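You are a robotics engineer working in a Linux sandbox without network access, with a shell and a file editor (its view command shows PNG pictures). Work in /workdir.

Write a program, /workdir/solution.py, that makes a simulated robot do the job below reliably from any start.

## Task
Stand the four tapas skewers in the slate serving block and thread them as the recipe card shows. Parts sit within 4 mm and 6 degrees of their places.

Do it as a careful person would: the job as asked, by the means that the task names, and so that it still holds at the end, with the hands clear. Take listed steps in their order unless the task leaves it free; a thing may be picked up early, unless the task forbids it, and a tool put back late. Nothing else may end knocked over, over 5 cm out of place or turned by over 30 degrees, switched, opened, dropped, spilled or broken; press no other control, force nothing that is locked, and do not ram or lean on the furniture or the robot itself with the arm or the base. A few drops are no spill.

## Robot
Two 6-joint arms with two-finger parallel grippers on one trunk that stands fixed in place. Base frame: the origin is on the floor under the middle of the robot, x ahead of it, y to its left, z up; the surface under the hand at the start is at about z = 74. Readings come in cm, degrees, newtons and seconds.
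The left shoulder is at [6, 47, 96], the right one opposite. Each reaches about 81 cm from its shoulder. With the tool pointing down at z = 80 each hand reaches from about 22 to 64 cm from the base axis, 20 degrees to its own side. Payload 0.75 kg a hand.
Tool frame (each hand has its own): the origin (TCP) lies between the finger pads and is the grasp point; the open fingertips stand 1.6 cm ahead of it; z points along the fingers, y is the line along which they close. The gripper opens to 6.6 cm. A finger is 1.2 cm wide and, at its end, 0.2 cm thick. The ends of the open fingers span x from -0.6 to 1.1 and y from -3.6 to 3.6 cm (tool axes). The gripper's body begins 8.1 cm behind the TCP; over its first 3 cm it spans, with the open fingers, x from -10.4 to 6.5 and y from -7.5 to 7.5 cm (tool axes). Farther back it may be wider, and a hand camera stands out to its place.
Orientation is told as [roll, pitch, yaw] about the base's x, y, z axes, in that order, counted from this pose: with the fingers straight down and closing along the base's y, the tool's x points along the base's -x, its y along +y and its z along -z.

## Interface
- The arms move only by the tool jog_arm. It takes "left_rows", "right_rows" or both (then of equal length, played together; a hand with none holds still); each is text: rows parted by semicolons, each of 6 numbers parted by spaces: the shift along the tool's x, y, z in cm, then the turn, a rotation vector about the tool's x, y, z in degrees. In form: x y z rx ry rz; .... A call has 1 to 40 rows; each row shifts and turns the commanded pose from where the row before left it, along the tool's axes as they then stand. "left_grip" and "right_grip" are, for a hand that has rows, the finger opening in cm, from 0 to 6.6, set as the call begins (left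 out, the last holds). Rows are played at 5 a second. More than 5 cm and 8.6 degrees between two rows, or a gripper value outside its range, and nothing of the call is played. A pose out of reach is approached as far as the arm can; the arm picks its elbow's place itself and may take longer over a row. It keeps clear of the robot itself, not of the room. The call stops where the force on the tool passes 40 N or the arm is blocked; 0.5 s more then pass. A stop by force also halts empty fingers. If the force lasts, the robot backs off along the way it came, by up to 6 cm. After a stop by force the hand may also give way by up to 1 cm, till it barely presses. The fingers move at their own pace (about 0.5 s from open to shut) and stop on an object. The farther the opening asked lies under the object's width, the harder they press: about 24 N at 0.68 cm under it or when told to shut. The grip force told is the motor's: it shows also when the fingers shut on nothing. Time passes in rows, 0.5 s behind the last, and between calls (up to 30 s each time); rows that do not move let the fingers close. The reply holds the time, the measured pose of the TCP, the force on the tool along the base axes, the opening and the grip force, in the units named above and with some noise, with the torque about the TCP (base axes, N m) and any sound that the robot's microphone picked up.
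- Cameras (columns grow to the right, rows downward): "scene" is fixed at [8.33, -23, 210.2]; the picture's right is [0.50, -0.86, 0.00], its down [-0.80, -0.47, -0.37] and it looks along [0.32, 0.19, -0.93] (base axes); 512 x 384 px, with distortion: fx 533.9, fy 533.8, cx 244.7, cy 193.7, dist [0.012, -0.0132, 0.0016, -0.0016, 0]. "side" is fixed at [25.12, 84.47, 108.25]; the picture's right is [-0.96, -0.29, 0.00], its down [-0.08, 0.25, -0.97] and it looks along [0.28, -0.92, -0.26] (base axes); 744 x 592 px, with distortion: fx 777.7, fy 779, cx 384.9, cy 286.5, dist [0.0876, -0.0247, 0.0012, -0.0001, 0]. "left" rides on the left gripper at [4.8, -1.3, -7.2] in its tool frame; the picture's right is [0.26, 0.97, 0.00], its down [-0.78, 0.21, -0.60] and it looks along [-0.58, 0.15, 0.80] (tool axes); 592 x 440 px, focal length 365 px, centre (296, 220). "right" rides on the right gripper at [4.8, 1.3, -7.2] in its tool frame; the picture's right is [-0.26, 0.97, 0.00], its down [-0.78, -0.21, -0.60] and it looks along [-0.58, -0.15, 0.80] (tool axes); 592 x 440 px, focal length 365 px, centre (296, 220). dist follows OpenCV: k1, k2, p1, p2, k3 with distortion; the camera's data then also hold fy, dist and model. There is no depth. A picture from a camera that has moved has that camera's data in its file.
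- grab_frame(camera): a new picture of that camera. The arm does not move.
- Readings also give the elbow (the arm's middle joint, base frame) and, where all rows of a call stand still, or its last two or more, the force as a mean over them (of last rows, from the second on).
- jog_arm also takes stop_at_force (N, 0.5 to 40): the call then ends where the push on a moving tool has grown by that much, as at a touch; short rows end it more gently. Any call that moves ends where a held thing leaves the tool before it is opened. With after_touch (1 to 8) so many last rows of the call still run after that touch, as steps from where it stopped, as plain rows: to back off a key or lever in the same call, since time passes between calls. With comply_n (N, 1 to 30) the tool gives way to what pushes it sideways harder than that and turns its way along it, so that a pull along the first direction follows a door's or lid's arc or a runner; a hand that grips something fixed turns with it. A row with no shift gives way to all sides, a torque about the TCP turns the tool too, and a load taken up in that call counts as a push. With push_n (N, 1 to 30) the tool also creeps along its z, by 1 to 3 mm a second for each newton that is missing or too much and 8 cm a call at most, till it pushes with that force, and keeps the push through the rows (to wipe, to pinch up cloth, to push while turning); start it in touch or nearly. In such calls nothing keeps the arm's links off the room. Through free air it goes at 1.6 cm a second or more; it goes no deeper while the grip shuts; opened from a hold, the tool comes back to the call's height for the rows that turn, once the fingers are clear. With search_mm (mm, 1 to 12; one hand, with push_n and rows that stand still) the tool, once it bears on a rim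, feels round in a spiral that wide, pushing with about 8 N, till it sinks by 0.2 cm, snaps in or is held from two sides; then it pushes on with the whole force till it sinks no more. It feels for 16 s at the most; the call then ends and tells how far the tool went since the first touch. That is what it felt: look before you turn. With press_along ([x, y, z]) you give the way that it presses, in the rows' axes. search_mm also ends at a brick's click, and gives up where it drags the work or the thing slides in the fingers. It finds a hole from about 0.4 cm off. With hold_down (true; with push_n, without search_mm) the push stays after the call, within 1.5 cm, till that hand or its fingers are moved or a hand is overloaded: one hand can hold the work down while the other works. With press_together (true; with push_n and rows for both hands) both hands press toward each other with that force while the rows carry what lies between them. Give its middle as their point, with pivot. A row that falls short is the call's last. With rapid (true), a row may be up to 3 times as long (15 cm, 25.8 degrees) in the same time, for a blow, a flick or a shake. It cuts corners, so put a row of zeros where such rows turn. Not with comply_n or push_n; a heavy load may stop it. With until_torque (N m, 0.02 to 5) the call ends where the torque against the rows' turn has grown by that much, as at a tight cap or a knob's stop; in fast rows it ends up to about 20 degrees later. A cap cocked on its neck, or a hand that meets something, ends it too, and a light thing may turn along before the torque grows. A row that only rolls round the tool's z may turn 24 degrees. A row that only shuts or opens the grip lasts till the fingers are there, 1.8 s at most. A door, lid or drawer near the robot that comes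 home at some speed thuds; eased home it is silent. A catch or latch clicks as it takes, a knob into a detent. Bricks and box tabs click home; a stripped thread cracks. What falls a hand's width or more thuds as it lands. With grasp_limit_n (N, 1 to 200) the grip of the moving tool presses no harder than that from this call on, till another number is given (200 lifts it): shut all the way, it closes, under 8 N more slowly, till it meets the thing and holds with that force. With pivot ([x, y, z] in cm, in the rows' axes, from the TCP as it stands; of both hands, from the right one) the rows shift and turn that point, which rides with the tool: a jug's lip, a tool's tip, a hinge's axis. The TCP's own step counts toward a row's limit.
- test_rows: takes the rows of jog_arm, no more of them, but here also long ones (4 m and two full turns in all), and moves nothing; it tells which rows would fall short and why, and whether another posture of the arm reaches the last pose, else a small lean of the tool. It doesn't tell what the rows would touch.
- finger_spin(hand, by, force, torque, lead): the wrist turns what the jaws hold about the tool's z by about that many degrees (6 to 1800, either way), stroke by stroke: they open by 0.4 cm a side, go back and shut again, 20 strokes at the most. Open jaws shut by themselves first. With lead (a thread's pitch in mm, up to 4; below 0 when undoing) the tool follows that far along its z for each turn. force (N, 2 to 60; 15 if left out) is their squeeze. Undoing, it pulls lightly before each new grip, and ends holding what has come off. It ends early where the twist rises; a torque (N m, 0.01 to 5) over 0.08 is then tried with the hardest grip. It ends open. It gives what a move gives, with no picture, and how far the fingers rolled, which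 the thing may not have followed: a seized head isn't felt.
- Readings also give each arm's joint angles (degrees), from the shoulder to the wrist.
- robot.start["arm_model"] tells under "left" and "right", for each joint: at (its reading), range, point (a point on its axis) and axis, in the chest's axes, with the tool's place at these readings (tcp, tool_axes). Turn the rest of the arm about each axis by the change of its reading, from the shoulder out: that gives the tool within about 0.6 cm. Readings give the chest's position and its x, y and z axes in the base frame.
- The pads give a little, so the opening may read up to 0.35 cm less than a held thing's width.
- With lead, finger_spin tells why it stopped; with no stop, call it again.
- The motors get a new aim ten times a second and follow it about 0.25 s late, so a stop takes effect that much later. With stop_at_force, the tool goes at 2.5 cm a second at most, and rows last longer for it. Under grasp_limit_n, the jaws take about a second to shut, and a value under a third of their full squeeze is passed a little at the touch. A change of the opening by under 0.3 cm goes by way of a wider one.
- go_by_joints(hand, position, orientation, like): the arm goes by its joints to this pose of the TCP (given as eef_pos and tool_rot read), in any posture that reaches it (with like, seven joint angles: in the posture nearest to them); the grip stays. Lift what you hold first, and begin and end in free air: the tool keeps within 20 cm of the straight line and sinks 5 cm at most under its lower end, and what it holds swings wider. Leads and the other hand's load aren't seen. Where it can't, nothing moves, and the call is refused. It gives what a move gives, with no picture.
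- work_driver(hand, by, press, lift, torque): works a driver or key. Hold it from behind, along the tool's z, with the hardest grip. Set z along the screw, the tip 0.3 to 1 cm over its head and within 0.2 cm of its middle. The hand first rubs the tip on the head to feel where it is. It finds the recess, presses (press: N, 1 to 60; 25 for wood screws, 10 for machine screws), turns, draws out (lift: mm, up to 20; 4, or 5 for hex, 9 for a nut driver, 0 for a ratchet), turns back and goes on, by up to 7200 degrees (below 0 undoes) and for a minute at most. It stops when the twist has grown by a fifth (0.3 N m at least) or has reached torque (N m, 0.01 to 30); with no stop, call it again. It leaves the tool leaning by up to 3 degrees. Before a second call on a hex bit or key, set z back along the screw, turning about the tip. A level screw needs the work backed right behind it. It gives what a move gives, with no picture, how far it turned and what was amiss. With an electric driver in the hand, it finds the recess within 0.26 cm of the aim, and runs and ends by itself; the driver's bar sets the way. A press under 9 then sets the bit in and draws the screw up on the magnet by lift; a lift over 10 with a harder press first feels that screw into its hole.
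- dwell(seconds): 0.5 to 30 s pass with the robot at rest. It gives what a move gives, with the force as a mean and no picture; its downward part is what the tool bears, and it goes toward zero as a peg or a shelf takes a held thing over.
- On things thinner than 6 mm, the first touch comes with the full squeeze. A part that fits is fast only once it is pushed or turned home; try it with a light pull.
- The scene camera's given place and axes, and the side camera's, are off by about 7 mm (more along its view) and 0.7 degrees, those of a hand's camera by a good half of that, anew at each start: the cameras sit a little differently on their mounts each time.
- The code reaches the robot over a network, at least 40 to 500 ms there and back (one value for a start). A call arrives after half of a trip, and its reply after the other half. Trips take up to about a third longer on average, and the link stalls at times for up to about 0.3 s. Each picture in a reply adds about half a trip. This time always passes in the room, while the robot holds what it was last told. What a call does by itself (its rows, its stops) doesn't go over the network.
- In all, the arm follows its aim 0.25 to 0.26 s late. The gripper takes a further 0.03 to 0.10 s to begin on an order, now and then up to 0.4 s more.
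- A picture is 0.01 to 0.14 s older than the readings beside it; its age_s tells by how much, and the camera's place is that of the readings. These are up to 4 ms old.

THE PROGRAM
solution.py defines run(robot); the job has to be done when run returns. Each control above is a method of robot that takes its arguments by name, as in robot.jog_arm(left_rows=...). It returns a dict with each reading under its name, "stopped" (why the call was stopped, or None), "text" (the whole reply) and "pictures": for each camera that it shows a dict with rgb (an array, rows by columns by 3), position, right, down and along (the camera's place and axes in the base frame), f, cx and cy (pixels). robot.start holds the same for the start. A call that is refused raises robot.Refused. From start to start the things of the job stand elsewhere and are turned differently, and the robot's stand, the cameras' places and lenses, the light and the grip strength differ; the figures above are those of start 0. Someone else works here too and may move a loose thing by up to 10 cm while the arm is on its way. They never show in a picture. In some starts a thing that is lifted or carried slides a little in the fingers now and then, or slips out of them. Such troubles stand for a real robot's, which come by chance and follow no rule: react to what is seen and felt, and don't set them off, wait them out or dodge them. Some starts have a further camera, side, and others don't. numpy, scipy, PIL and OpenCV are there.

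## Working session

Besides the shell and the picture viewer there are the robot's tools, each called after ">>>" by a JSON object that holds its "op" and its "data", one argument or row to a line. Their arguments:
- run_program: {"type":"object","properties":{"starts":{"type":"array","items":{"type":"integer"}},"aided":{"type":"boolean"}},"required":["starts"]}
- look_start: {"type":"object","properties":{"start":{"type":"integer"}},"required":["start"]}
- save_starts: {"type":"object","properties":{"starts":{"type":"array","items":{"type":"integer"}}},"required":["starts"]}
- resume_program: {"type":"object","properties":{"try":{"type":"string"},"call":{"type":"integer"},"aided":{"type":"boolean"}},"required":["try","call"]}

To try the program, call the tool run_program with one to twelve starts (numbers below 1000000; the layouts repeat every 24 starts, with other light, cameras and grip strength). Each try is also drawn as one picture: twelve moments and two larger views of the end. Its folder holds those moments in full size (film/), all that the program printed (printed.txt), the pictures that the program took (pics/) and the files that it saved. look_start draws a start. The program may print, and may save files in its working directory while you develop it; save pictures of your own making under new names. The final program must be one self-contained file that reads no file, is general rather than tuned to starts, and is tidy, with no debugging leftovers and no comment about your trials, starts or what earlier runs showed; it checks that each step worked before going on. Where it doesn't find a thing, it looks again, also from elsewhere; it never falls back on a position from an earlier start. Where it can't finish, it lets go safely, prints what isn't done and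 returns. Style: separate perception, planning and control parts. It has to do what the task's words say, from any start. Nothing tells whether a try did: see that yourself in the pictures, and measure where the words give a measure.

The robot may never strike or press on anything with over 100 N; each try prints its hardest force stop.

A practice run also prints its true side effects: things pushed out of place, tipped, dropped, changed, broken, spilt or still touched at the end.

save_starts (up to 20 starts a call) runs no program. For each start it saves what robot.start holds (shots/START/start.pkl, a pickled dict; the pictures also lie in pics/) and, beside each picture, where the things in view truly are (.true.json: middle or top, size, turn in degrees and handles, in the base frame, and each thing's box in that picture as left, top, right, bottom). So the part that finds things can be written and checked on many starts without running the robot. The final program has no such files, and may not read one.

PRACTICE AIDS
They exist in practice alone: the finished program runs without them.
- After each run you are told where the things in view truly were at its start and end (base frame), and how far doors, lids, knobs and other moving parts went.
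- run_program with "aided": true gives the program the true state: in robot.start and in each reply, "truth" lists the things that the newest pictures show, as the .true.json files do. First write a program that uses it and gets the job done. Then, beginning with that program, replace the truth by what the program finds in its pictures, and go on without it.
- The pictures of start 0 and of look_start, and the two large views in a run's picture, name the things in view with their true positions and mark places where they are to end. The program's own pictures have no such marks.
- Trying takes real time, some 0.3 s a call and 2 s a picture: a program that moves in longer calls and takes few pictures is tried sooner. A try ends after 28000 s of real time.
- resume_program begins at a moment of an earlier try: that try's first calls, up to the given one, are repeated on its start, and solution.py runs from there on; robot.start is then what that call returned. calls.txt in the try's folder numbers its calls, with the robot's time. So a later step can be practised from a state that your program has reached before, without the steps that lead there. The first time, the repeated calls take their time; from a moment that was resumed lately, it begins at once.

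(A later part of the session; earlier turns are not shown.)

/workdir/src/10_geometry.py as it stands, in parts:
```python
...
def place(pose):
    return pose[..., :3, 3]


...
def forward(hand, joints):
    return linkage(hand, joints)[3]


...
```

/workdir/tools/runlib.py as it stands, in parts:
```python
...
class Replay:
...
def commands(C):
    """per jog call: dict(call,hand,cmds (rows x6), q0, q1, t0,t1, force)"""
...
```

```bash
cd /workdir; cat > /tmp/v.py <<'EOF'
from runlib import *
R=Replay('017_start36'); M={m['call']:m for m in commands(R.C)}
for a,b in ((93,99),(113,119),(254,257)):
    for k in range(a,b+1):
        m=M[k]; c=m['cmds'][-1]; d=np.degrees
        print(k,len(m['cmds']),'dcmd',d(c-m['c0'])[:5],'dq',d(m['q1']-m['q0'])[:5],'lag',d(m['q1']-c)[:5],'dp',place(forward(m['hand'],m['q1']))-place(forward(m['hand'],m['q0'])))
    print(d(m['q1']))
EOF
./py /tmp/v.py
```

```text
93 4 dcmd [-0.2   3.35 -5.01  1.06  4.13] dq [-0.08  1.19 -3.92  1.17  3.58] lag [ 0.32  0.69  0.62 -0.72  0.12] dp [0.14 0.38 0.6 ]
94 3 dcmd [-0.12 -1.    2.29 -0.58 -1.92] dq [-0.24 -0.06  1.99  0.09 -1.94] lag [ 0.19  1.64  0.33 -0.05  0.11] dp [ 0.02 -0.41 -0.95]
95 3 dcmd [ 0.3  -0.    0.6   0.02 -1.37] dq [ 0.    0.03  0.19  0.03 -0.73] lag [-0.1   1.67 -0.08 -0.04  0.75] dp [ 0.08  0.07 -0.02]
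96 3 dcmd [ 0.13 -0.03  0.33  0.   -0.56] dq [ 0.31 -0.06  0.35 -0.46 -0.91] lag [ 0.08  1.64 -0.06 -0.51  0.4 ] dp [-0.12  0.28  0.02]
97 3 dcmd [-0.21 -0.03  0.14 -0.04  0.45] dq [-0.02 -0.07  0.49 -0.04 -0.22] lag [ 0.28  1.6   0.29 -0.5  -0.26] dp [-0.07 -0.11 -0.22]
98 3 dcmd [-0.07 -0.01 -0.49 -0.01  0.19] dq [-0.17 -0.01 -0.45  0.11  0.87] lag [ 0.18  1.59  0.33 -0.38  0.42] dp [ 0.09 -0.15  0.15]
99 5 dcmd [ 0.26  0.36  3.84 -0.03 -5.95] dq [ 0.   -0.09  3.1   0.74 -6.29] lag [-0.08  1.15 -0.42  0.39  0.08] dp [ 0.24  0.26 -0.68]
[ 43.51  59.94 -40.57   3.6   26.8   -4.79]
113 6 dcmd [ 1.25  1.24 -1.17 -5.76  3.33] dq [ 1.06  0.85 -0.55 -5.7   2.69] lag [-0.17  0.08  1.7  -0.16 -0.7 ] dp [-0.2  -0.19 -0.47]
114 3 dcmd [-0.71 -1.14  2.93  0.28 -3.29] dq [-0.42  0.04  1.03  0.66 -1.85] lag [ 0.12  1.26 -0.2   0.22  0.73] dp [ 0.   -0.08 -0.6 ]
115 3 dcmd [-0.39  0.03  1.2   0.01 -2.41] dq [-0.35  0.07  1.07  0.16 -2.62] lag [ 0.16  1.29 -0.33  0.37  0.52] dp [-0.03  0.17 -0.48]
116 3 dcmd [-0.   -0.15 -0.91 -0.01  1.57] dq [-0.01 -0.08  0.19 -0.81  1.07] lag [ 0.15  1.36  0.77 -0.43  0.02] dp [ 0.07 -0.43 -0.12]
117 3 dcmd [ 0.35  0.06  1.    0.01 -1.43] dq [ 0.16 -0.05  0.73 -0.08 -1.42] lag [-0.04  1.25  0.51 -0.52  0.02] dp [-0.34  0.36 -0.25]
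118 3 dcmd [-0.38 -0.07 -1.83 -0.01  0.3 ] dq [-0.05  0.05 -1.09  0.18  0.5 ] lag [ 0.29  1.36  1.26 -0.33  0.22] dp [0.32 0.15 0.64]
119 5 dcmd [-1.34  0.48  4.34  0.07 -6.07] dq [-1.34 -0.25  3.18 -0.96 -6.43] lag [ 0.29  0.64  0.09 -1.36 -0.14] dp [ 0.27 -0.21 -0.93]
[ 47.96  58.56 -33.58 -44.    20.31  56.75]
254 7 dcmd [-1.41  1.5  -1.74  2.97  5.34] dq [-1.15  1.28 -1.76  2.51  4.69] lag [ 0.11  0.44  0.37 -1.15 -0.33] dp [0.09 0.07 0.24]
255 3 dcmd [ 0.69 -0.88  1.17 -0.98 -2.63] dq [ 0.4   0.04  0.94  0.09 -2.21] lag [-0.18  1.36  0.15 -0.08  0.08] dp [-0.16 -0.06 -0.76]
256 3 dcmd [ 0.55  0.    0.41  0.05 -1.57] dq [ 0.48 -0.04  0.3  -0.25 -1.25] lag [-0.25  1.32  0.03 -0.38  0.41] dp [ 0.13  0.13 -0.24]
257 5 dcmd [ 1.88  0.23  1.7  -0.27 -6.44] dq [ 1.91 -0.17  1.19  0.67 -6.14] lag [-0.22  0.92 -0.48  0.56  0.7 ] dp [ 0.52  0.09 -0.7 ]
[-42.7   54.73 -21.53  76.96  25.23  82.22]
```

```bash
cd /workdir; ls; ls src dev tools keep; wc -l src/*; ls runs | tail -30
```

```text
dev
keep
pics
py
runs
shots
solution.py
src
start0
tools
view
dev:
base0.py
base1.py
exp1.py
exp2.py
exp3.py
hooks.py
kin.py
record.py
trace.py

keep:
src_017

src:
10_geometry.py
20_models.py
30_views.py
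32_fitting.py
35_calibration.py
36_close.py
38_finding.py
39_table.py
40_room.py
42_looks.py
45_grasps.py
47_plan.py
50_arm.py
60_job.py

tools:
blockfit.py
both.sh
build.py
bulge.py
calrun.py
carve.py
check.py
colors.py
edit.py
errmodel.py
fingerfit.py
lib.py
mont.py
moves.py
profile_fit.py
rectify.py
runlib.py
shapefit.py
sysid.py
t_cal.py
t_find.py
t_fit.py
t_lag.py
t_plan.py
t_scene.py
t_skewer.py
truth.py
   212 src/10_geometry.py
   162 src/20_models.py
   191 src/30_views.py
    95 src/32_fitting.py
   141 src/35_calibration.py
    81 src/36_close.py
   304 src/38_finding.py
   129 src/39_table.py
   128 src/40_room.py
    94 src/42_looks.py
   145 src/45_grasps.py
   189 src/47_plan.py
   149 src/50_arm.py
   518 src/60_job.py
  2538 total
010_start22
010_start23
010_start6
011_start21
012_start20
012_start3
012_start7
013_start20
013_start3
013_start7
014_start20
015_start20
015_start7
016_start12
016_start20
016_start3
016_start4
016_start9
017_start24
017_start25
017_start26
017_start29
017_start30
017_start31
017_start32
017_start35
017_start36
017_start37
017_start38
017_start39
```

```bash
cd /workdir; cat src/50_arm.py src/60_job.py
```

```text
# =============================================================================
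# Control: one arm
# =============================================================================

GRIP_FORCE = 20.0


class Setback(Exception):
    """A step did not go as planned; the things have to be looked at again."""


class Rethink(Exception):
    """A thing lies or sits otherwise than a move was planned for; the move has to be planned anew."""


class Arm:
    """Moves an arm to true tool poses, leading each joint by what it sags and what its friction holds back."""

    SAG = np.radians([0.0, 1.5, 0.75, 0.0, 0.1, 0.0])
    FRICTION = np.radians([0.2, 0.2, 0.5, 0.15, 0.3, 0.22])
    LOADED_FRICTION = np.radians([0.0, 0.85, 0.05, 0.0, 0.0, 0.0])
    SLACK, CREEPING_SLACK = np.radians(0.04), np.radians([0.03, 0.2, 0.08, 0.08, 0.08, 0.08])

    def __init__(self, robot, hand):
        self.robot, self.hand = robot, hand
        self.read(robot.start)
        mount = inverse(forward(hand, self.joints)) @ camera_pose(robot.start["pictures"][hand])
        self.calibration = Calibration(hand, mount, View(robot.start["pictures"][hand]))
        self.load, self.way_out, self.parked = None, None, False
        self.sense = np.zeros(6)
        self.surplus = np.zeros((2, 6))
        self.command = self.joints - self.lag(self.joints, self.sense)

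    def read(self, reply):
        self.joints = backward(self.hand, pose_from_reading(reply[self.hand + "_eef_pos"], reply[self.hand + "_tool_rot"]))
        self.opening = min(reply[self.hand + "_grip_width"], WIDEST)

    def call(self, control, **arguments):
        try:
            reply = control(**arguments)
        except self.robot.Refused as refusal:
            raise Setback(f"the {self.hand} arm refused a move: {refusal}") from refusal
        self.read(reply)
        self.parked = False
        if reply["stopped"]:
            self.command = self.joints - self.lag(self.joints, self.sense)
            raise Setback(f"the {self.hand} arm was stopped: {reply['stopped']}")

    @property
    def tool(self):
        return self.calibration.tool(self.joints)

    def lag(self, joints, sense):
        """By how much joints rest beyond their commands, after moving in a sense from -1 to 1."""
        load = gravity_load(self.hand, joints)
        learnt = 0.5 * ((1 - sense) * self.surplus[0] + (1 + sense) * self.surplus[1])
        return self.SAG * load - (self.FRICTION + self.LOADED_FRICTION * np.abs(load)) * sense + learnt

    def jump(self, tool):
        """Goes to a pose in free air by the robot's own way, which also ties the command to a known pose."""
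        joints = self.calibration.joints_for(tool)
        asked = forward(self.hand, joints)
        self.sense = np.sign(joints - self.joints)
        self.call(self.robot.go_by_joints, hand=self.hand, position=place(asked).tolist(),
                  orientation=reading_angles(asked).tolist())
        self.command = joints

    def rows_to(self, commands):
        """The rows of jog_arm that lead through joint commands, none of them too long."""
        rows = []
        for command in commands:
            distance, angle = gap(forward(self.hand, self.command), forward(self.hand, command))
            count = int(max(distance / 4.6, angle / np.radians(7.8))) + 1
            poses = forward(self.hand, np.linspace(self.command, command, count + 1))
            steps = twist_of(inverse(poses[:-1]) @ poses[1:])
            rows += [[*step[3:], *np.degrees(step[:3])] for step in steps]
            self.command = command
        return rows

    def play(self, rows, **options):
        for first in range(0, len(rows), 40):
            text = "; ".join(" ".join(f"{value:.5f}" for value in row) for row in rows[first:first + 40])
            self.call(self.robot.jog_arm, **{self.hand + "_rows": text}, **options)

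    def follow(self, path, rest=2, free=True, slack=SLACK, **options):
        """Passes through joint readings, one a row. In free air, what is left over at the end is learnt."""
        commands, before = [], self.joints
        for joints in path:
            self.sense = np.clip(self.sense + (joints - before) / slack, -1.0, 1.0)
            commands.append(joints - self.lag(joints, self.sense))
            before = joints
        self.play(self.rows_to(commands) + [[0.0] * 6] * rest, **options)
        left_over = self.joints - path[-1]
        if np.abs(left_over).max() > np.radians(5.0):
            self.command = self.joints - self.lag(self.joints, self.sense)
            raise Setback(f"the {self.hand} arm fell short of its way")
        if free:
            share = np.array([1 - self.sense, 1 + self.sense]) / (1 + self.sense**2)
            self.surplus = np.clip(self.surplus + share * left_over, -0.015, 0.015)

    def travel(self, path, **options):
        """Follows a finely spaced route at travelling speed, starting and ending gently."""
        count = len(path)
        rows = int(count / 3.0) + 3
        progress = np.cumsum(np.minimum(np.minimum(np.arange(1, rows + 1), np.arange(rows, 0, -1)), 3.0))
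        self.follow(path[np.maximum(np.round(progress / progress[-1] * count).astype(int) - 1, 0)], **options)

    def glide(self, tool, step=1.0, **options):
        self.follow(straight(self.calibration, self.tool, tool, step), **options)

    def creep(self, point, target, free=True):
        """Takes a point of the tool a short way, as exactly as can be. Returns how far from its target it stops."""
        joints = creeping(self.calibration, self.joints, point, target)
        rows = 1 + int(np.linalg.norm(carry(self.tool, point[None])[0] - target) / 0.7)
        self.sense = np.zeros(6)
        self.follow(np.linspace(self.joints, joints, rows + 1)[1:], free=free, slack=self.CREEPING_SLACK)
        return carry(self.tool, point[None])[0] - target

    def align(self, point, target, tries=4):
        """Creeps on until a point of the tool is right above or below a target."""
        for _ in range(tries):
            if np.linalg.norm(self.creep(point, target)[:2]) < 0.08:
                break

    def fingers_at(self, opening):
        return {self.hand + "_grip": float(np.clip(opening, 0.0, WIDEST))}

    def wait(self, rows, **options):
        self.play([[0.0] * 6] * rows, **options)

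    def grip(self, opening=0.0):
        self.wait(7, grasp_limit_n=GRIP_FORCE, **self.fingers_at(opening))

    def release(self, width):
        self.load = None
        self.wait(4, **self.fingers_at(width + RELEASE + 0.1))

    def holds_load(self):
        return self.load is not None and abs(self.opening - pressed_width(self.load)) < 0.5

    def carrying(self, pose, height=0.0):
        """The tool pose that has the load at a height above a pose."""
        return shifted(pose @ inverse(self.load.pose), height * UP)

    def look(self):
        picture = self.robot.grab_frame(camera=self.hand)["pictures"][self.hand]
        return self.calibration.view(picture, self.joints, self.opening)


# =============================================================================
# Control: moving about and looking
# =============================================================================

PARKED = {"left": frame((25.0, 42.0, 104.0), TOOL_DOWN), "right": frame((25.0, -42.0, 104.0), TOOL_DOWN)}
OVER_ALL, ABOVE_SKEWERS = 95.0, 87.5


class Workplace:
    """The two arms and the table, with the means to get about and to keep the table's state known."""

    def __init__(self, robot):
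        self.robot, self.table = robot, None
        self.arms = {hand: Arm(robot, hand) for hand in HANDS}
        self.calibrations = {hand: arm.calibration for hand, arm in self.arms.items()}
        self.random = np.random.default_rng(0)

    def other(self, arm):
        return next(other for other in self.arms.values() if other is not arm)

    def travel(self, arm, tool, room, opening=None):
        options = {} if opening is None else arm.fingers_at(opening)
        path = route(arm.calibration, room, arm.tool, tool, max(arm.opening, opening or 0.0), arm.load)
        if path is None:
            raise Setback(f"the {arm.hand} arm found no free way")
        arm.way_out = None
        arm.travel(path, **options)
        if arm.load and not arm.holds_load():
            raise Setback(f"the {arm.load.name} slipped out")

    def park(self, arm):
        if not arm.parked:
            self.travel(arm, PARKED[arm.hand], Room(self.table.things()))
            arm.parked = True

    def go(self, arm, tool, room, opening=None):
        self.park(self.other(arm))
        self.travel(arm, tool, room, opening)

    def look(self, arm):
        view, other = arm.look(), self.other(arm)
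        view.screens += arm_bodies(other.hand, other.joints, other.opening)
        return view

    def look_past_load(self, arm):
        view = self.look(arm)
        if arm.load:
            view.screens += Thing(arm.load.name, view.tool @ arm.load.pose).bodies()
        return view

    def look_from_near(self, arm, tool, points, room, apart_from=(), opening=None):
        """A view of some points from a vantage near a tool pose, as a list that is empty if there is none."""
        there = vantage(arm.calibration, room, tool, points, opening or arm.opening, arm.load, apart_from, self.random)
        if there is None:
            return []
        self.go(arm, there, room, opening)
        return [self.look_past_load(arm)]

    def come_looking(self, arm, tool, points, room, count, opening=None):
        """Goes to a tool pose by way of some vantages. Returns their views of some points."""
        views = []
        for _ in range(count):
            eyes = [place(view.pose) for view in views] + [place(tool @ arm.calibration.mount())]
            views += self.look_from_near(arm, tool, points, room, eyes, opening)
        self.go(arm, tool, room, opening)
        return views

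    def tour(self, tools):
        """Views from tool poses high over the table, given by hand."""
        room, views = Room(self.table.things(), ABOVE_SKEWERS), {hand: [] for hand in HANDS}
        for arm in sorted(self.arms.values(), key=lambda arm: arm.parked):
            for tool in in_order(arm.calibration, tools[arm.hand], arm.joints):
                if place(arm.tool)[2] < OVER_ALL - 3.0:
                    self.go(arm, raised(arm.hand, arm.tool, OVER_ALL), Room(self.table.things()))
                if route(arm.calibration, room, arm.tool, tool, WIDEST, arm.load) is not None:
                    self.go(arm, tool, room, None if arm.load else WIDEST)
                    views[arm.hand].append(self.look_past_load(arm))
        return views

    def survey(self, points, views=()):
        """Looks at some points from several sides, beyond what some views show, and updates the table."""
        points = points[~covered(points, self.table.slabs, ("card",), 0.0)]
        wanted = np.full(len(points), 2.5)
        for hand, view in views:
            wanted = np.maximum(wanted - worth(self.calibrations[hand], view.tool[None], points)[0], 0.0)
        room = Room(self.table.things(), ABOVE_SKEWERS)
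        more = self.tour(covering_poses(self.calibrations, room, points, wanted, self.random))
        self.table.update([view for _, view in views] + more["left"] + more["right"])

    def survey_all(self, views=()):
        self.survey(spots_around(np.array([45.0, -5.0, TABLE]), 62.0), views)

    def overview(self):
        """The fixed camera's view, with the arms out of the way."""
        for arm in self.arms.values():
            if not arm.parked:
                arm.jump(raised(arm.hand, arm.tool, 104.0))
                arm.jump(PARKED[arm.hand])
                arm.parked = True
        view = View(self.robot.grab_frame(camera="scene")["pictures"]["scene"])
        view.screens = [body for arm in self.arms.values() for body in arm_bodies(arm.hand, arm.joints, WIDEST)]
        view.wood = table_tone([view])
        return view

    def set_up(self):
        """Finds the block, calibrates both arms on it and finds everything else."""
        for attempt in range(5):
            scene = [self.overview()]
            block = Thing("block", slab_guesses(scene, "block", 3)[attempt // 2])
            self.table = Table([block] + [Thing(name, pose) for name, count in (("card", 1), ("rack", 1), ("board", 2))
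                                          for pose in slab_guesses(scene, name, count)])
            room = Room(self.table.things(), ABOVE_SKEWERS)
            views = self.tour({hand: calibration_poses(self.calibrations[hand], room, block, self.random) for hand in HANDS})
            if min(calibrate(self.calibrations, block, views).values()) > 0.7:
                break
        else:
            raise Setback("the serving block was not found")
        if block.pose[1, 0] > 0.0:
            block.pose = block.pose @ frame(rotation=about(2, np.pi))
        self.survey_all([(hand, view) for hand in HANDS for view in views[hand]])

    def withdraw(self, arm):
        """Takes a hand out of whatever it was doing, and notes if it has lost its load."""
        if arm.parked and not arm.load:
            return
        arm.wait(3)
        if not arm.holds_load():
            width = pressed_width(arm.load) if arm.load else arm.opening
            self.table.held = None if arm.load else self.table.held
            arm.release(max(width, arm.opening))
        if arm.way_out is not None:
            way_out, arm.way_out = arm.way_out, None
            arm.glide(way_out, 0.7, free=False)
        arm.glide(raised(arm.hand, arm.tool, OVER_ALL), 2.0, free=False)
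        arm.jump(arm.tool)

    def take_stock(self, spots):
        """Looks round some spots, and all over the table if something is missing then."""
        for arm in self.arms.values():
            self.withdraw(arm)
        self.survey(np.concatenate([spots_around(spot, 10.0) for spot in spots]))
        for _ in range(2):
            if self.table.missing():
                self.survey_all()


# =============================================================================
# Control: picking things up and putting them in place
# =============================================================================

# Where to aim, try after try, along and across the camera's line of sight, in steps that suit a peg or a bore.
AIMS = np.array([(0.0, 0.0), (0.0, 0.0), (1.0, 0.0), (-1.0, 0.0), (0.0, 1.0), (0.0, -1.0)])
PEG_AIM, BORE_AIM = 0.17, 0.28
CROSSING = 0.85


def skin_points(thing):
    return carry(thing.pose, thing.shape.parts[0].corners[::5])


def shaft_points(skewer):
    return carry(skewer.pose, np.outer([4.0, 6.0, 8.0, SKEWER_TIP], UP))


class Handling:
    """One move of one thing by one arm."""

    def __init__(self, workplace, move):
        self.workplace, self.table, self.arm = workplace, workplace.table, workplace.arms[move.hand]
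        self.thing, self.pick, self.berth, self.way = move.thing, move.pick, move.berth, move.way
< truncated lines 322-347 >
...hing
        found = self.table.follow(thing, views, self.table.around(thing))
        if found.merit < LIKELY:
            raise Setback(f"the {thing.name} is not where it was")
        thing.pose = found.thing.pose
        if (gap(thing.pose, planned.pose)[0] > 1.0 or abs(tilt_of(thing.pose) - tilt_of(planned.pose)) > np.radians(14)
                or is_lying(thing) != is_lying(planned)
                or is_lying(thing) and abs(thing.pose[:3, 2] @ planned.pose[:3, 2]) < np.cos(np.radians(20))):
            raise Rethink

    def track(self, views):
        """Refines the thing's pose, having made sure that the newest view still shows it there."""
        thing, bodies = self.thing, self.table.around(self.thing)
        turns = (3.0, 3.0) if is_lying(thing) else (1.0, 3.0 * (thing.name == "manchego"))
        if fit(thing, views[-1:], leeway(*turns, 0.2, 0.1), 0.3, bodies).edges < LIKELY:
            raise Setback(f"the {thing.name} has moved")
        thing.pose = fit(thing, views, leeway(*turns, 0.3, 0.2), 0.3, bodies).pose

    def check_grip(self):
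        """Looks how the load sits in the fingers. Returns the view, and whether the load has slid."""
        arm = self.arm
        if not arm.holds_load():
            raise Setback(f"the {self.thing.name} slipped out")
        view = self.workplace.look(arm)
        found = fit_held(arm.load, view)
        if found.merit < LIKELY:
            raise Setback(f"the {self.thing.name} cannot be made out between the fingers")
        distance, angle = gap(arm.load.pose, found.thing.pose)
        arm.load = found.thing
        view.screens += Thing(arm.load.name, view.tool @ arm.load.pose).bodies()
        return view, distance > 0.35 or angle > np.radians(6.0)

    def deliver(self):
        """Takes the load into its berth, lets go and checks that it sits there."""
        arm = self.arm
        if self.berth.hole is None:
            self.set_down()
        else:
            self.mate()
        self.table.put(self.way.pose, self.berth.hole)
        arm.release(arm.opening)
        arm.glide(arm.way_out, 0.8)
        self.check_seated()

    def bring_over(self, points, count):
        """Carries the load to where its way into the berth begins. Returns views of some points there."""
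        arm, berth = self.arm, self.berth
        for _ in range(3):
            self.way = placings(arm.calibration, self.thing.name, [arm.load.pose], berth)[0]
            if self.way is None:
                raise Rethink
            views = self.workplace.come_looking(arm, arm.carrying(self.way.pose, berth.entry), points, berth.room, count)
            view, slid = self.check_grip()
            if not slid:
                return views + [view]
        raise Setback(f"the {self.thing.name} keeps sliding in the fingers")

    def set_down(self):
        arm = self.arm
        self.bring_over(None, 0)
        arm.way_out = arm.tool
        arm.glide(arm.carrying(self.way.pose, 1.0), 0.6)
        arm.glide(arm.carrying(self.way.pose, 0.1), 0.3, free=False)

    def mate(self):
        """Sets a skewer's peg into its hole, or threads a piece on its skewer; after a miss it aims anew."""
        arm, stack = self.arm, self.table.stacks[self.berth.hole]
        for aim in AIMS:
            if stack:
                mouth, middle = self.find_tip(stack[0], self.bring_over(shaft_points(stack[0]), 2))
            else:
                rim = ring(0.8, -COLLAR_TOP, 6) + place(self.berth.pose)
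                mouth = middle = self.find_hole(self.bring_over(rim, 2))
            sight = heading_of(mouth - place(arm.tool @ arm.calibration.mount()))
            offset = about(2, sight)[:, :2] @ aim * (BORE_AIM if stack else PEG_AIM)
            if self.enter(mouth + offset) and not self.check_grip()[1]:
                return self.slide_home(mouth + offset, middle + offset)
            print(f"The {self.thing.name} did not go straight into place; trying again.")
            arm.glide(arm.way_out, 0.6, free=False)
        raise Setback(f"the {self.thing.name} does not go into its place")

    def find_hole(self, views):
        """The middle of the hole's mouth, as the newest views show it."""
        block = self.table.block
        found = fit(block, views, leeway(0.3, 0.5, 0.3, 0.2), 0.5, self.table.around(block), trusting_last(views))
        hole = np.array([[BLOCK_HOLES[self.berth.hole], 0.0, block.shape.half[2]]])
        if found.edges < SLAB_EDGES or np.linalg.norm(carry(found.pose, hole) - carry(block.pose, hole)) > 0.9:
            raise Setback("the block is not where it was")
        return carry(found.pose, hole)[0]

    def find_tip(self, skewer, views):
        """Where a skewer's tip is, as the newest views show it, and where it would be with the skewer upright."""
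        found = fit_standing(skewer, views, self.table.around(skewer), trusting_last(views))
        if found.edges < LIKELY:
            raise Setback("a skewer is not where it was")
        skewer.pose = found.pose
        tip = along_axis(skewer, SKEWER_TIP)
        leans = is_crooked(skewer, self.table.block)
        return tip, carry(righting(skewer, self.table.block), tip[None])[0] if leans else tip

    def pointing(self, spot):
        """The tool pose that has the load turned as in its berth, with its lower end at a spot."""
        return self.arm.carrying(frame(spot - self.thing.shape.corners[:, 2].min() * UP, axes(self.way.pose)))

    def enter(self, mouth):
        """Takes the load's lower end a little way past a mouth or a tip. Returns whether nothing held it up."""
        arm, level = self.arm, self.pointing(mouth)
        end, arm.way_out = carry(inverse(level), mouth[None])[0], shifted(level, ENTRY * UP)
        start = creeping(arm.calibration, arm.calibration.joints_for(level), end, mouth + ENTRY * UP)
        arm.glide(arm.calibration.tool(start), 0.5)
        arm.creep(end, mouth + 1.0 * UP)
        arm.align(end, mouth + 0.5 * UP)
        return arm.creep(end, mouth - CROSSING * UP, free=False)[2] < 0.5

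    def slide_home(self, mouth, middle):
        """Takes the load down as far as the hand can follow it, drawing a leaning skewer upright on the way."""
        arm, depth = self.arm, self.berth.entry - ENTRY - self.way.drop - 0.25
        depths = np.linspace(CROSSING, depth, int((depth - CROSSING) / 2.0) + 2)[1:]
        beyond = 0.25 * unit((middle - mouth) * [1.0, 1.0, 0.0])
        arm.way_out = self.pointing(middle + ENTRY * UP)
        for number, down in enumerate(depths):
            tool = self.pointing(middle + beyond * (number == 0) - down * UP)
            arm.glide(tool, 0.4, free=down < depths[-1])
            if place(arm.tool)[2] - place(tool)[2] > 0.8:
                raise Setback(f"the {self.thing.name} stuck on its way down")

    def check_seated(self):
        """Makes sure, from a second side if need be, that the thing is where it was put."""
        thing, views = self.thing, []
        check = self.table.follow if self.berth.hole is None else fit_seated
        for least in (SURE, LIKELY):
            views += self.workplace.look_from_near(self.arm, self.arm.tool, skin_points(thing), Room(self.table.things()),
                                                   [place(view.pose) for view in views])
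            found = check(thing, views, self.table.around(thing)) if views else Find(0.0, thing)
            if found.merit > least:
                thing.pose = found.thing.pose
                return
        raise Setback(f"the {thing.name} is not seen in its place")


def trusting_last(views):
    """Slack for the cameras of some views, where it is the last one that the hand will move on from."""
    return np.append(np.full(len(views) - 1, 0.05), 0.0)


def set_right(workplace, part):
    """Looks closely at a skewer or a cube in the block and sets it right if it is crooked. Returns whether it was."""
    table, planned = workplace.table, handle_of(part)
    options = pick_options(workplace.calibrations, table.things(), planned)
    hand, pick = min(((hand, pick) for hand in options for pick in options[hand]), key=lambda option: option[1].cost,
                     default=(None, None))
    if pick is None:
        return False
    arm, hover = workplace.arms[hand], backed(pick.tool, BACK_OFF)
    points = shaft_points(part) if part.name == "skewer" else skin_points(part)
    views = workplace.come_looking(arm, hover, points, Room(table.things()), 2, pick.opening) + [workplace.look(arm)]
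    found = fit_seated(part, views, table.around(part))
    if found.merit < LIKELY:
        raise Setback(f"a {part.name} in the block cannot be made out")
    part.pose = found.thing.pose
    if not is_crooked(part, table.block):
        return False
    handle, motion = handle_of(part), righting(part, table.block)
    tool, arm.way_out = following(pick.tool, planned, handle), hover
    for distance, step in ((2.5, 0.8), (1.0, 0.5), (0.0, 0.3)):
        arm.glide(backed(tool, distance), step, free=distance > 0.0)
    held = place(inverse(arm.tool) @ handle.pose) * [1.0, 0.0, 1.0]
    arm.grip(0.1)
    if part.name == "skewer":
        arm.align(held, place(motion @ handle.pose), tries=3)
    else:
        arm.glide(motion @ arm.tool, 0.5, free=False)
    part.pose = motion @ part.pose
    arm.release(arm.opening + 0.6)
    arm.glide(backed(arm.tool, BACK_OFF), 0.7)
    return True


def lay_down(workplace, arm):
    """Lets go of a load just above a free spot, however it sits in the hand. Returns that spot."""
    table = workplace.table
    tool = laying_down(arm.calibration, table, arm.load, arm.tool)
    if tool is None:
        raise Setback(f"there is no place to put the {arm.load.name} down")
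    workplace.go(arm, shifted(tool, 3.0 * UP), Room(table.things()))
    arm.way_out = arm.tool
    arm.glide(tool, 0.5, free=False)
    table.held = None
    arm.release(arm.opening)
    arm.glide(arm.way_out, 0.8)
    return place(tool)


# =============================================================================
# The job
# =============================================================================

class Job:
    """Makes move after move, and looks at things again after each setback, until the block is seen complete."""

    def __init__(self, workplace):
        self.workplace, self.table = workplace, workplace.table
        self.doubts, self.upright = [], []
        self.idle_rounds = self.troubles_in_hand = 0
        self.rightings = Counter()

    def work(self):
        setbacks = 0
        for _ in range(120):
            try:
                if self.doubts:
                    self.workplace.take_stock(self.doubts)
                self.doubts = []
                if not self.step():
                    return
                self.doubts = []
            except Rethink:
                self.doubts = []
            except Setback as setback:
                print(f"Setback: {setback}.")
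                self.doubts = self.doubts or [place(self.table.block.pose)]
                self.troubles_in_hand += self.table.held is not None
                setbacks += 1
                if setbacks > 20:
                    return

    def step(self):
        """Does what needs doing next. Returns whether there may be more to do."""
        table = self.table
        if not table.held:
            self.troubles_in_hand = 0
            for stack in table.stacks:
                if len(stack) > 1 and is_crooked(stack[-1], table.block) and self.set_right(stack[-1]):
                    self.workplace.take_stock(self.doubts)
                    return True
        return self.advance() if table.open_holes() else not self.finish()

    def set_right(self, part):
        """Has a part set right unless that was tried often enough. Returns whether the part was moved."""
        self.rightings[part] += 1
        self.doubts = [place(part.pose)]
        return self.rightings[part] <= 4 and set_right(self.workplace, part)

    def advance(self):
        """Makes the next move, or looks all over the table if there is none. Returns whether to go on."""
        workplace, table = self.workplace, self.table
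        holder = next((arm for arm in workplace.arms.values() if arm.load), None)
        holding = holder and {holder.hand: [Pick(0.0, holder.tool, holder.load.pose, holder.opening)]}
        move = next_move(workplace.calibrations, table, holding) if self.troubles_in_hand < 2 else None
        if move is None and holder:
            workplace.take_stock([lay_down(workplace, holder)])
        elif move is None:
            self.idle_rounds += 1
            if self.idle_rounds > 3:
                return False
            workplace.survey_all()
        else:
            self.make(move)
        return True

    def make(self, move):
        handling = Handling(self.workplace, move)
        try:
            if not self.table.held:
                self.doubts = [place(move.thing.pose)]
                handling.fetch()
            self.doubts = [place(move.berth.pose)]
            self.upright = []
            handling.deliver()
        except Setback:
            move.thing.failed_picks.append(move.pick.tool)
            raise

    def finish(self):
        """Looks the block over and straightens what is crooked. Returns whether all was in order."""
        table = self.table
        self.workplace.take_stock([along_axis(stack[0], 4.0) for stack in table.stacks])
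        if table.open_holes():
            return False
        moved = False
        for stack in table.stacks:
            if stack[0] not in self.upright:
                if self.set_right(stack[0]):
                    moved = True
                else:
                    self.upright.append(stack[0])
        return not moved and not any(self.set_right(part) for stack in table.stacks for part in stack[1:]
                                     if is_crooked(part, table.block))


def clear_away(workplace):
    """Puts down what a hand still holds and takes both hands out of the way."""
    for arm in workplace.arms.values():
        workplace.withdraw(arm)
        if arm.load:
            lay_down(workplace, arm)
    for arm in workplace.arms.values():
        workplace.park(arm)


def report(table):
    for hole in range(len(BLOCK_HOLES)):
        stack = table.stacks[hole] if table else []
        faults = ([f"it lacks the {layer[hole]}" for layer in RECIPE[len(stack):]]
                  + [f"the {part.name} is crooked" for part in stack if is_crooked(part, table.block)])
        print(f"Hole {hole + 1}: " + (f"NOT DONE, {', '.join(faults)}." if faults else "done."))


def run(robot):
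    workplace = Workplace(robot)
    try:
        workplace.set_up()
        Job(workplace).work()
    except Setback as setback:
        print(f"Giving up: {setback}.")
    try:
        if workplace.table:
            clear_away(workplace)
    except Setback as setback:
        print(f"The hands could not be cleared: {setback}.")
    report(workplace.table)
```

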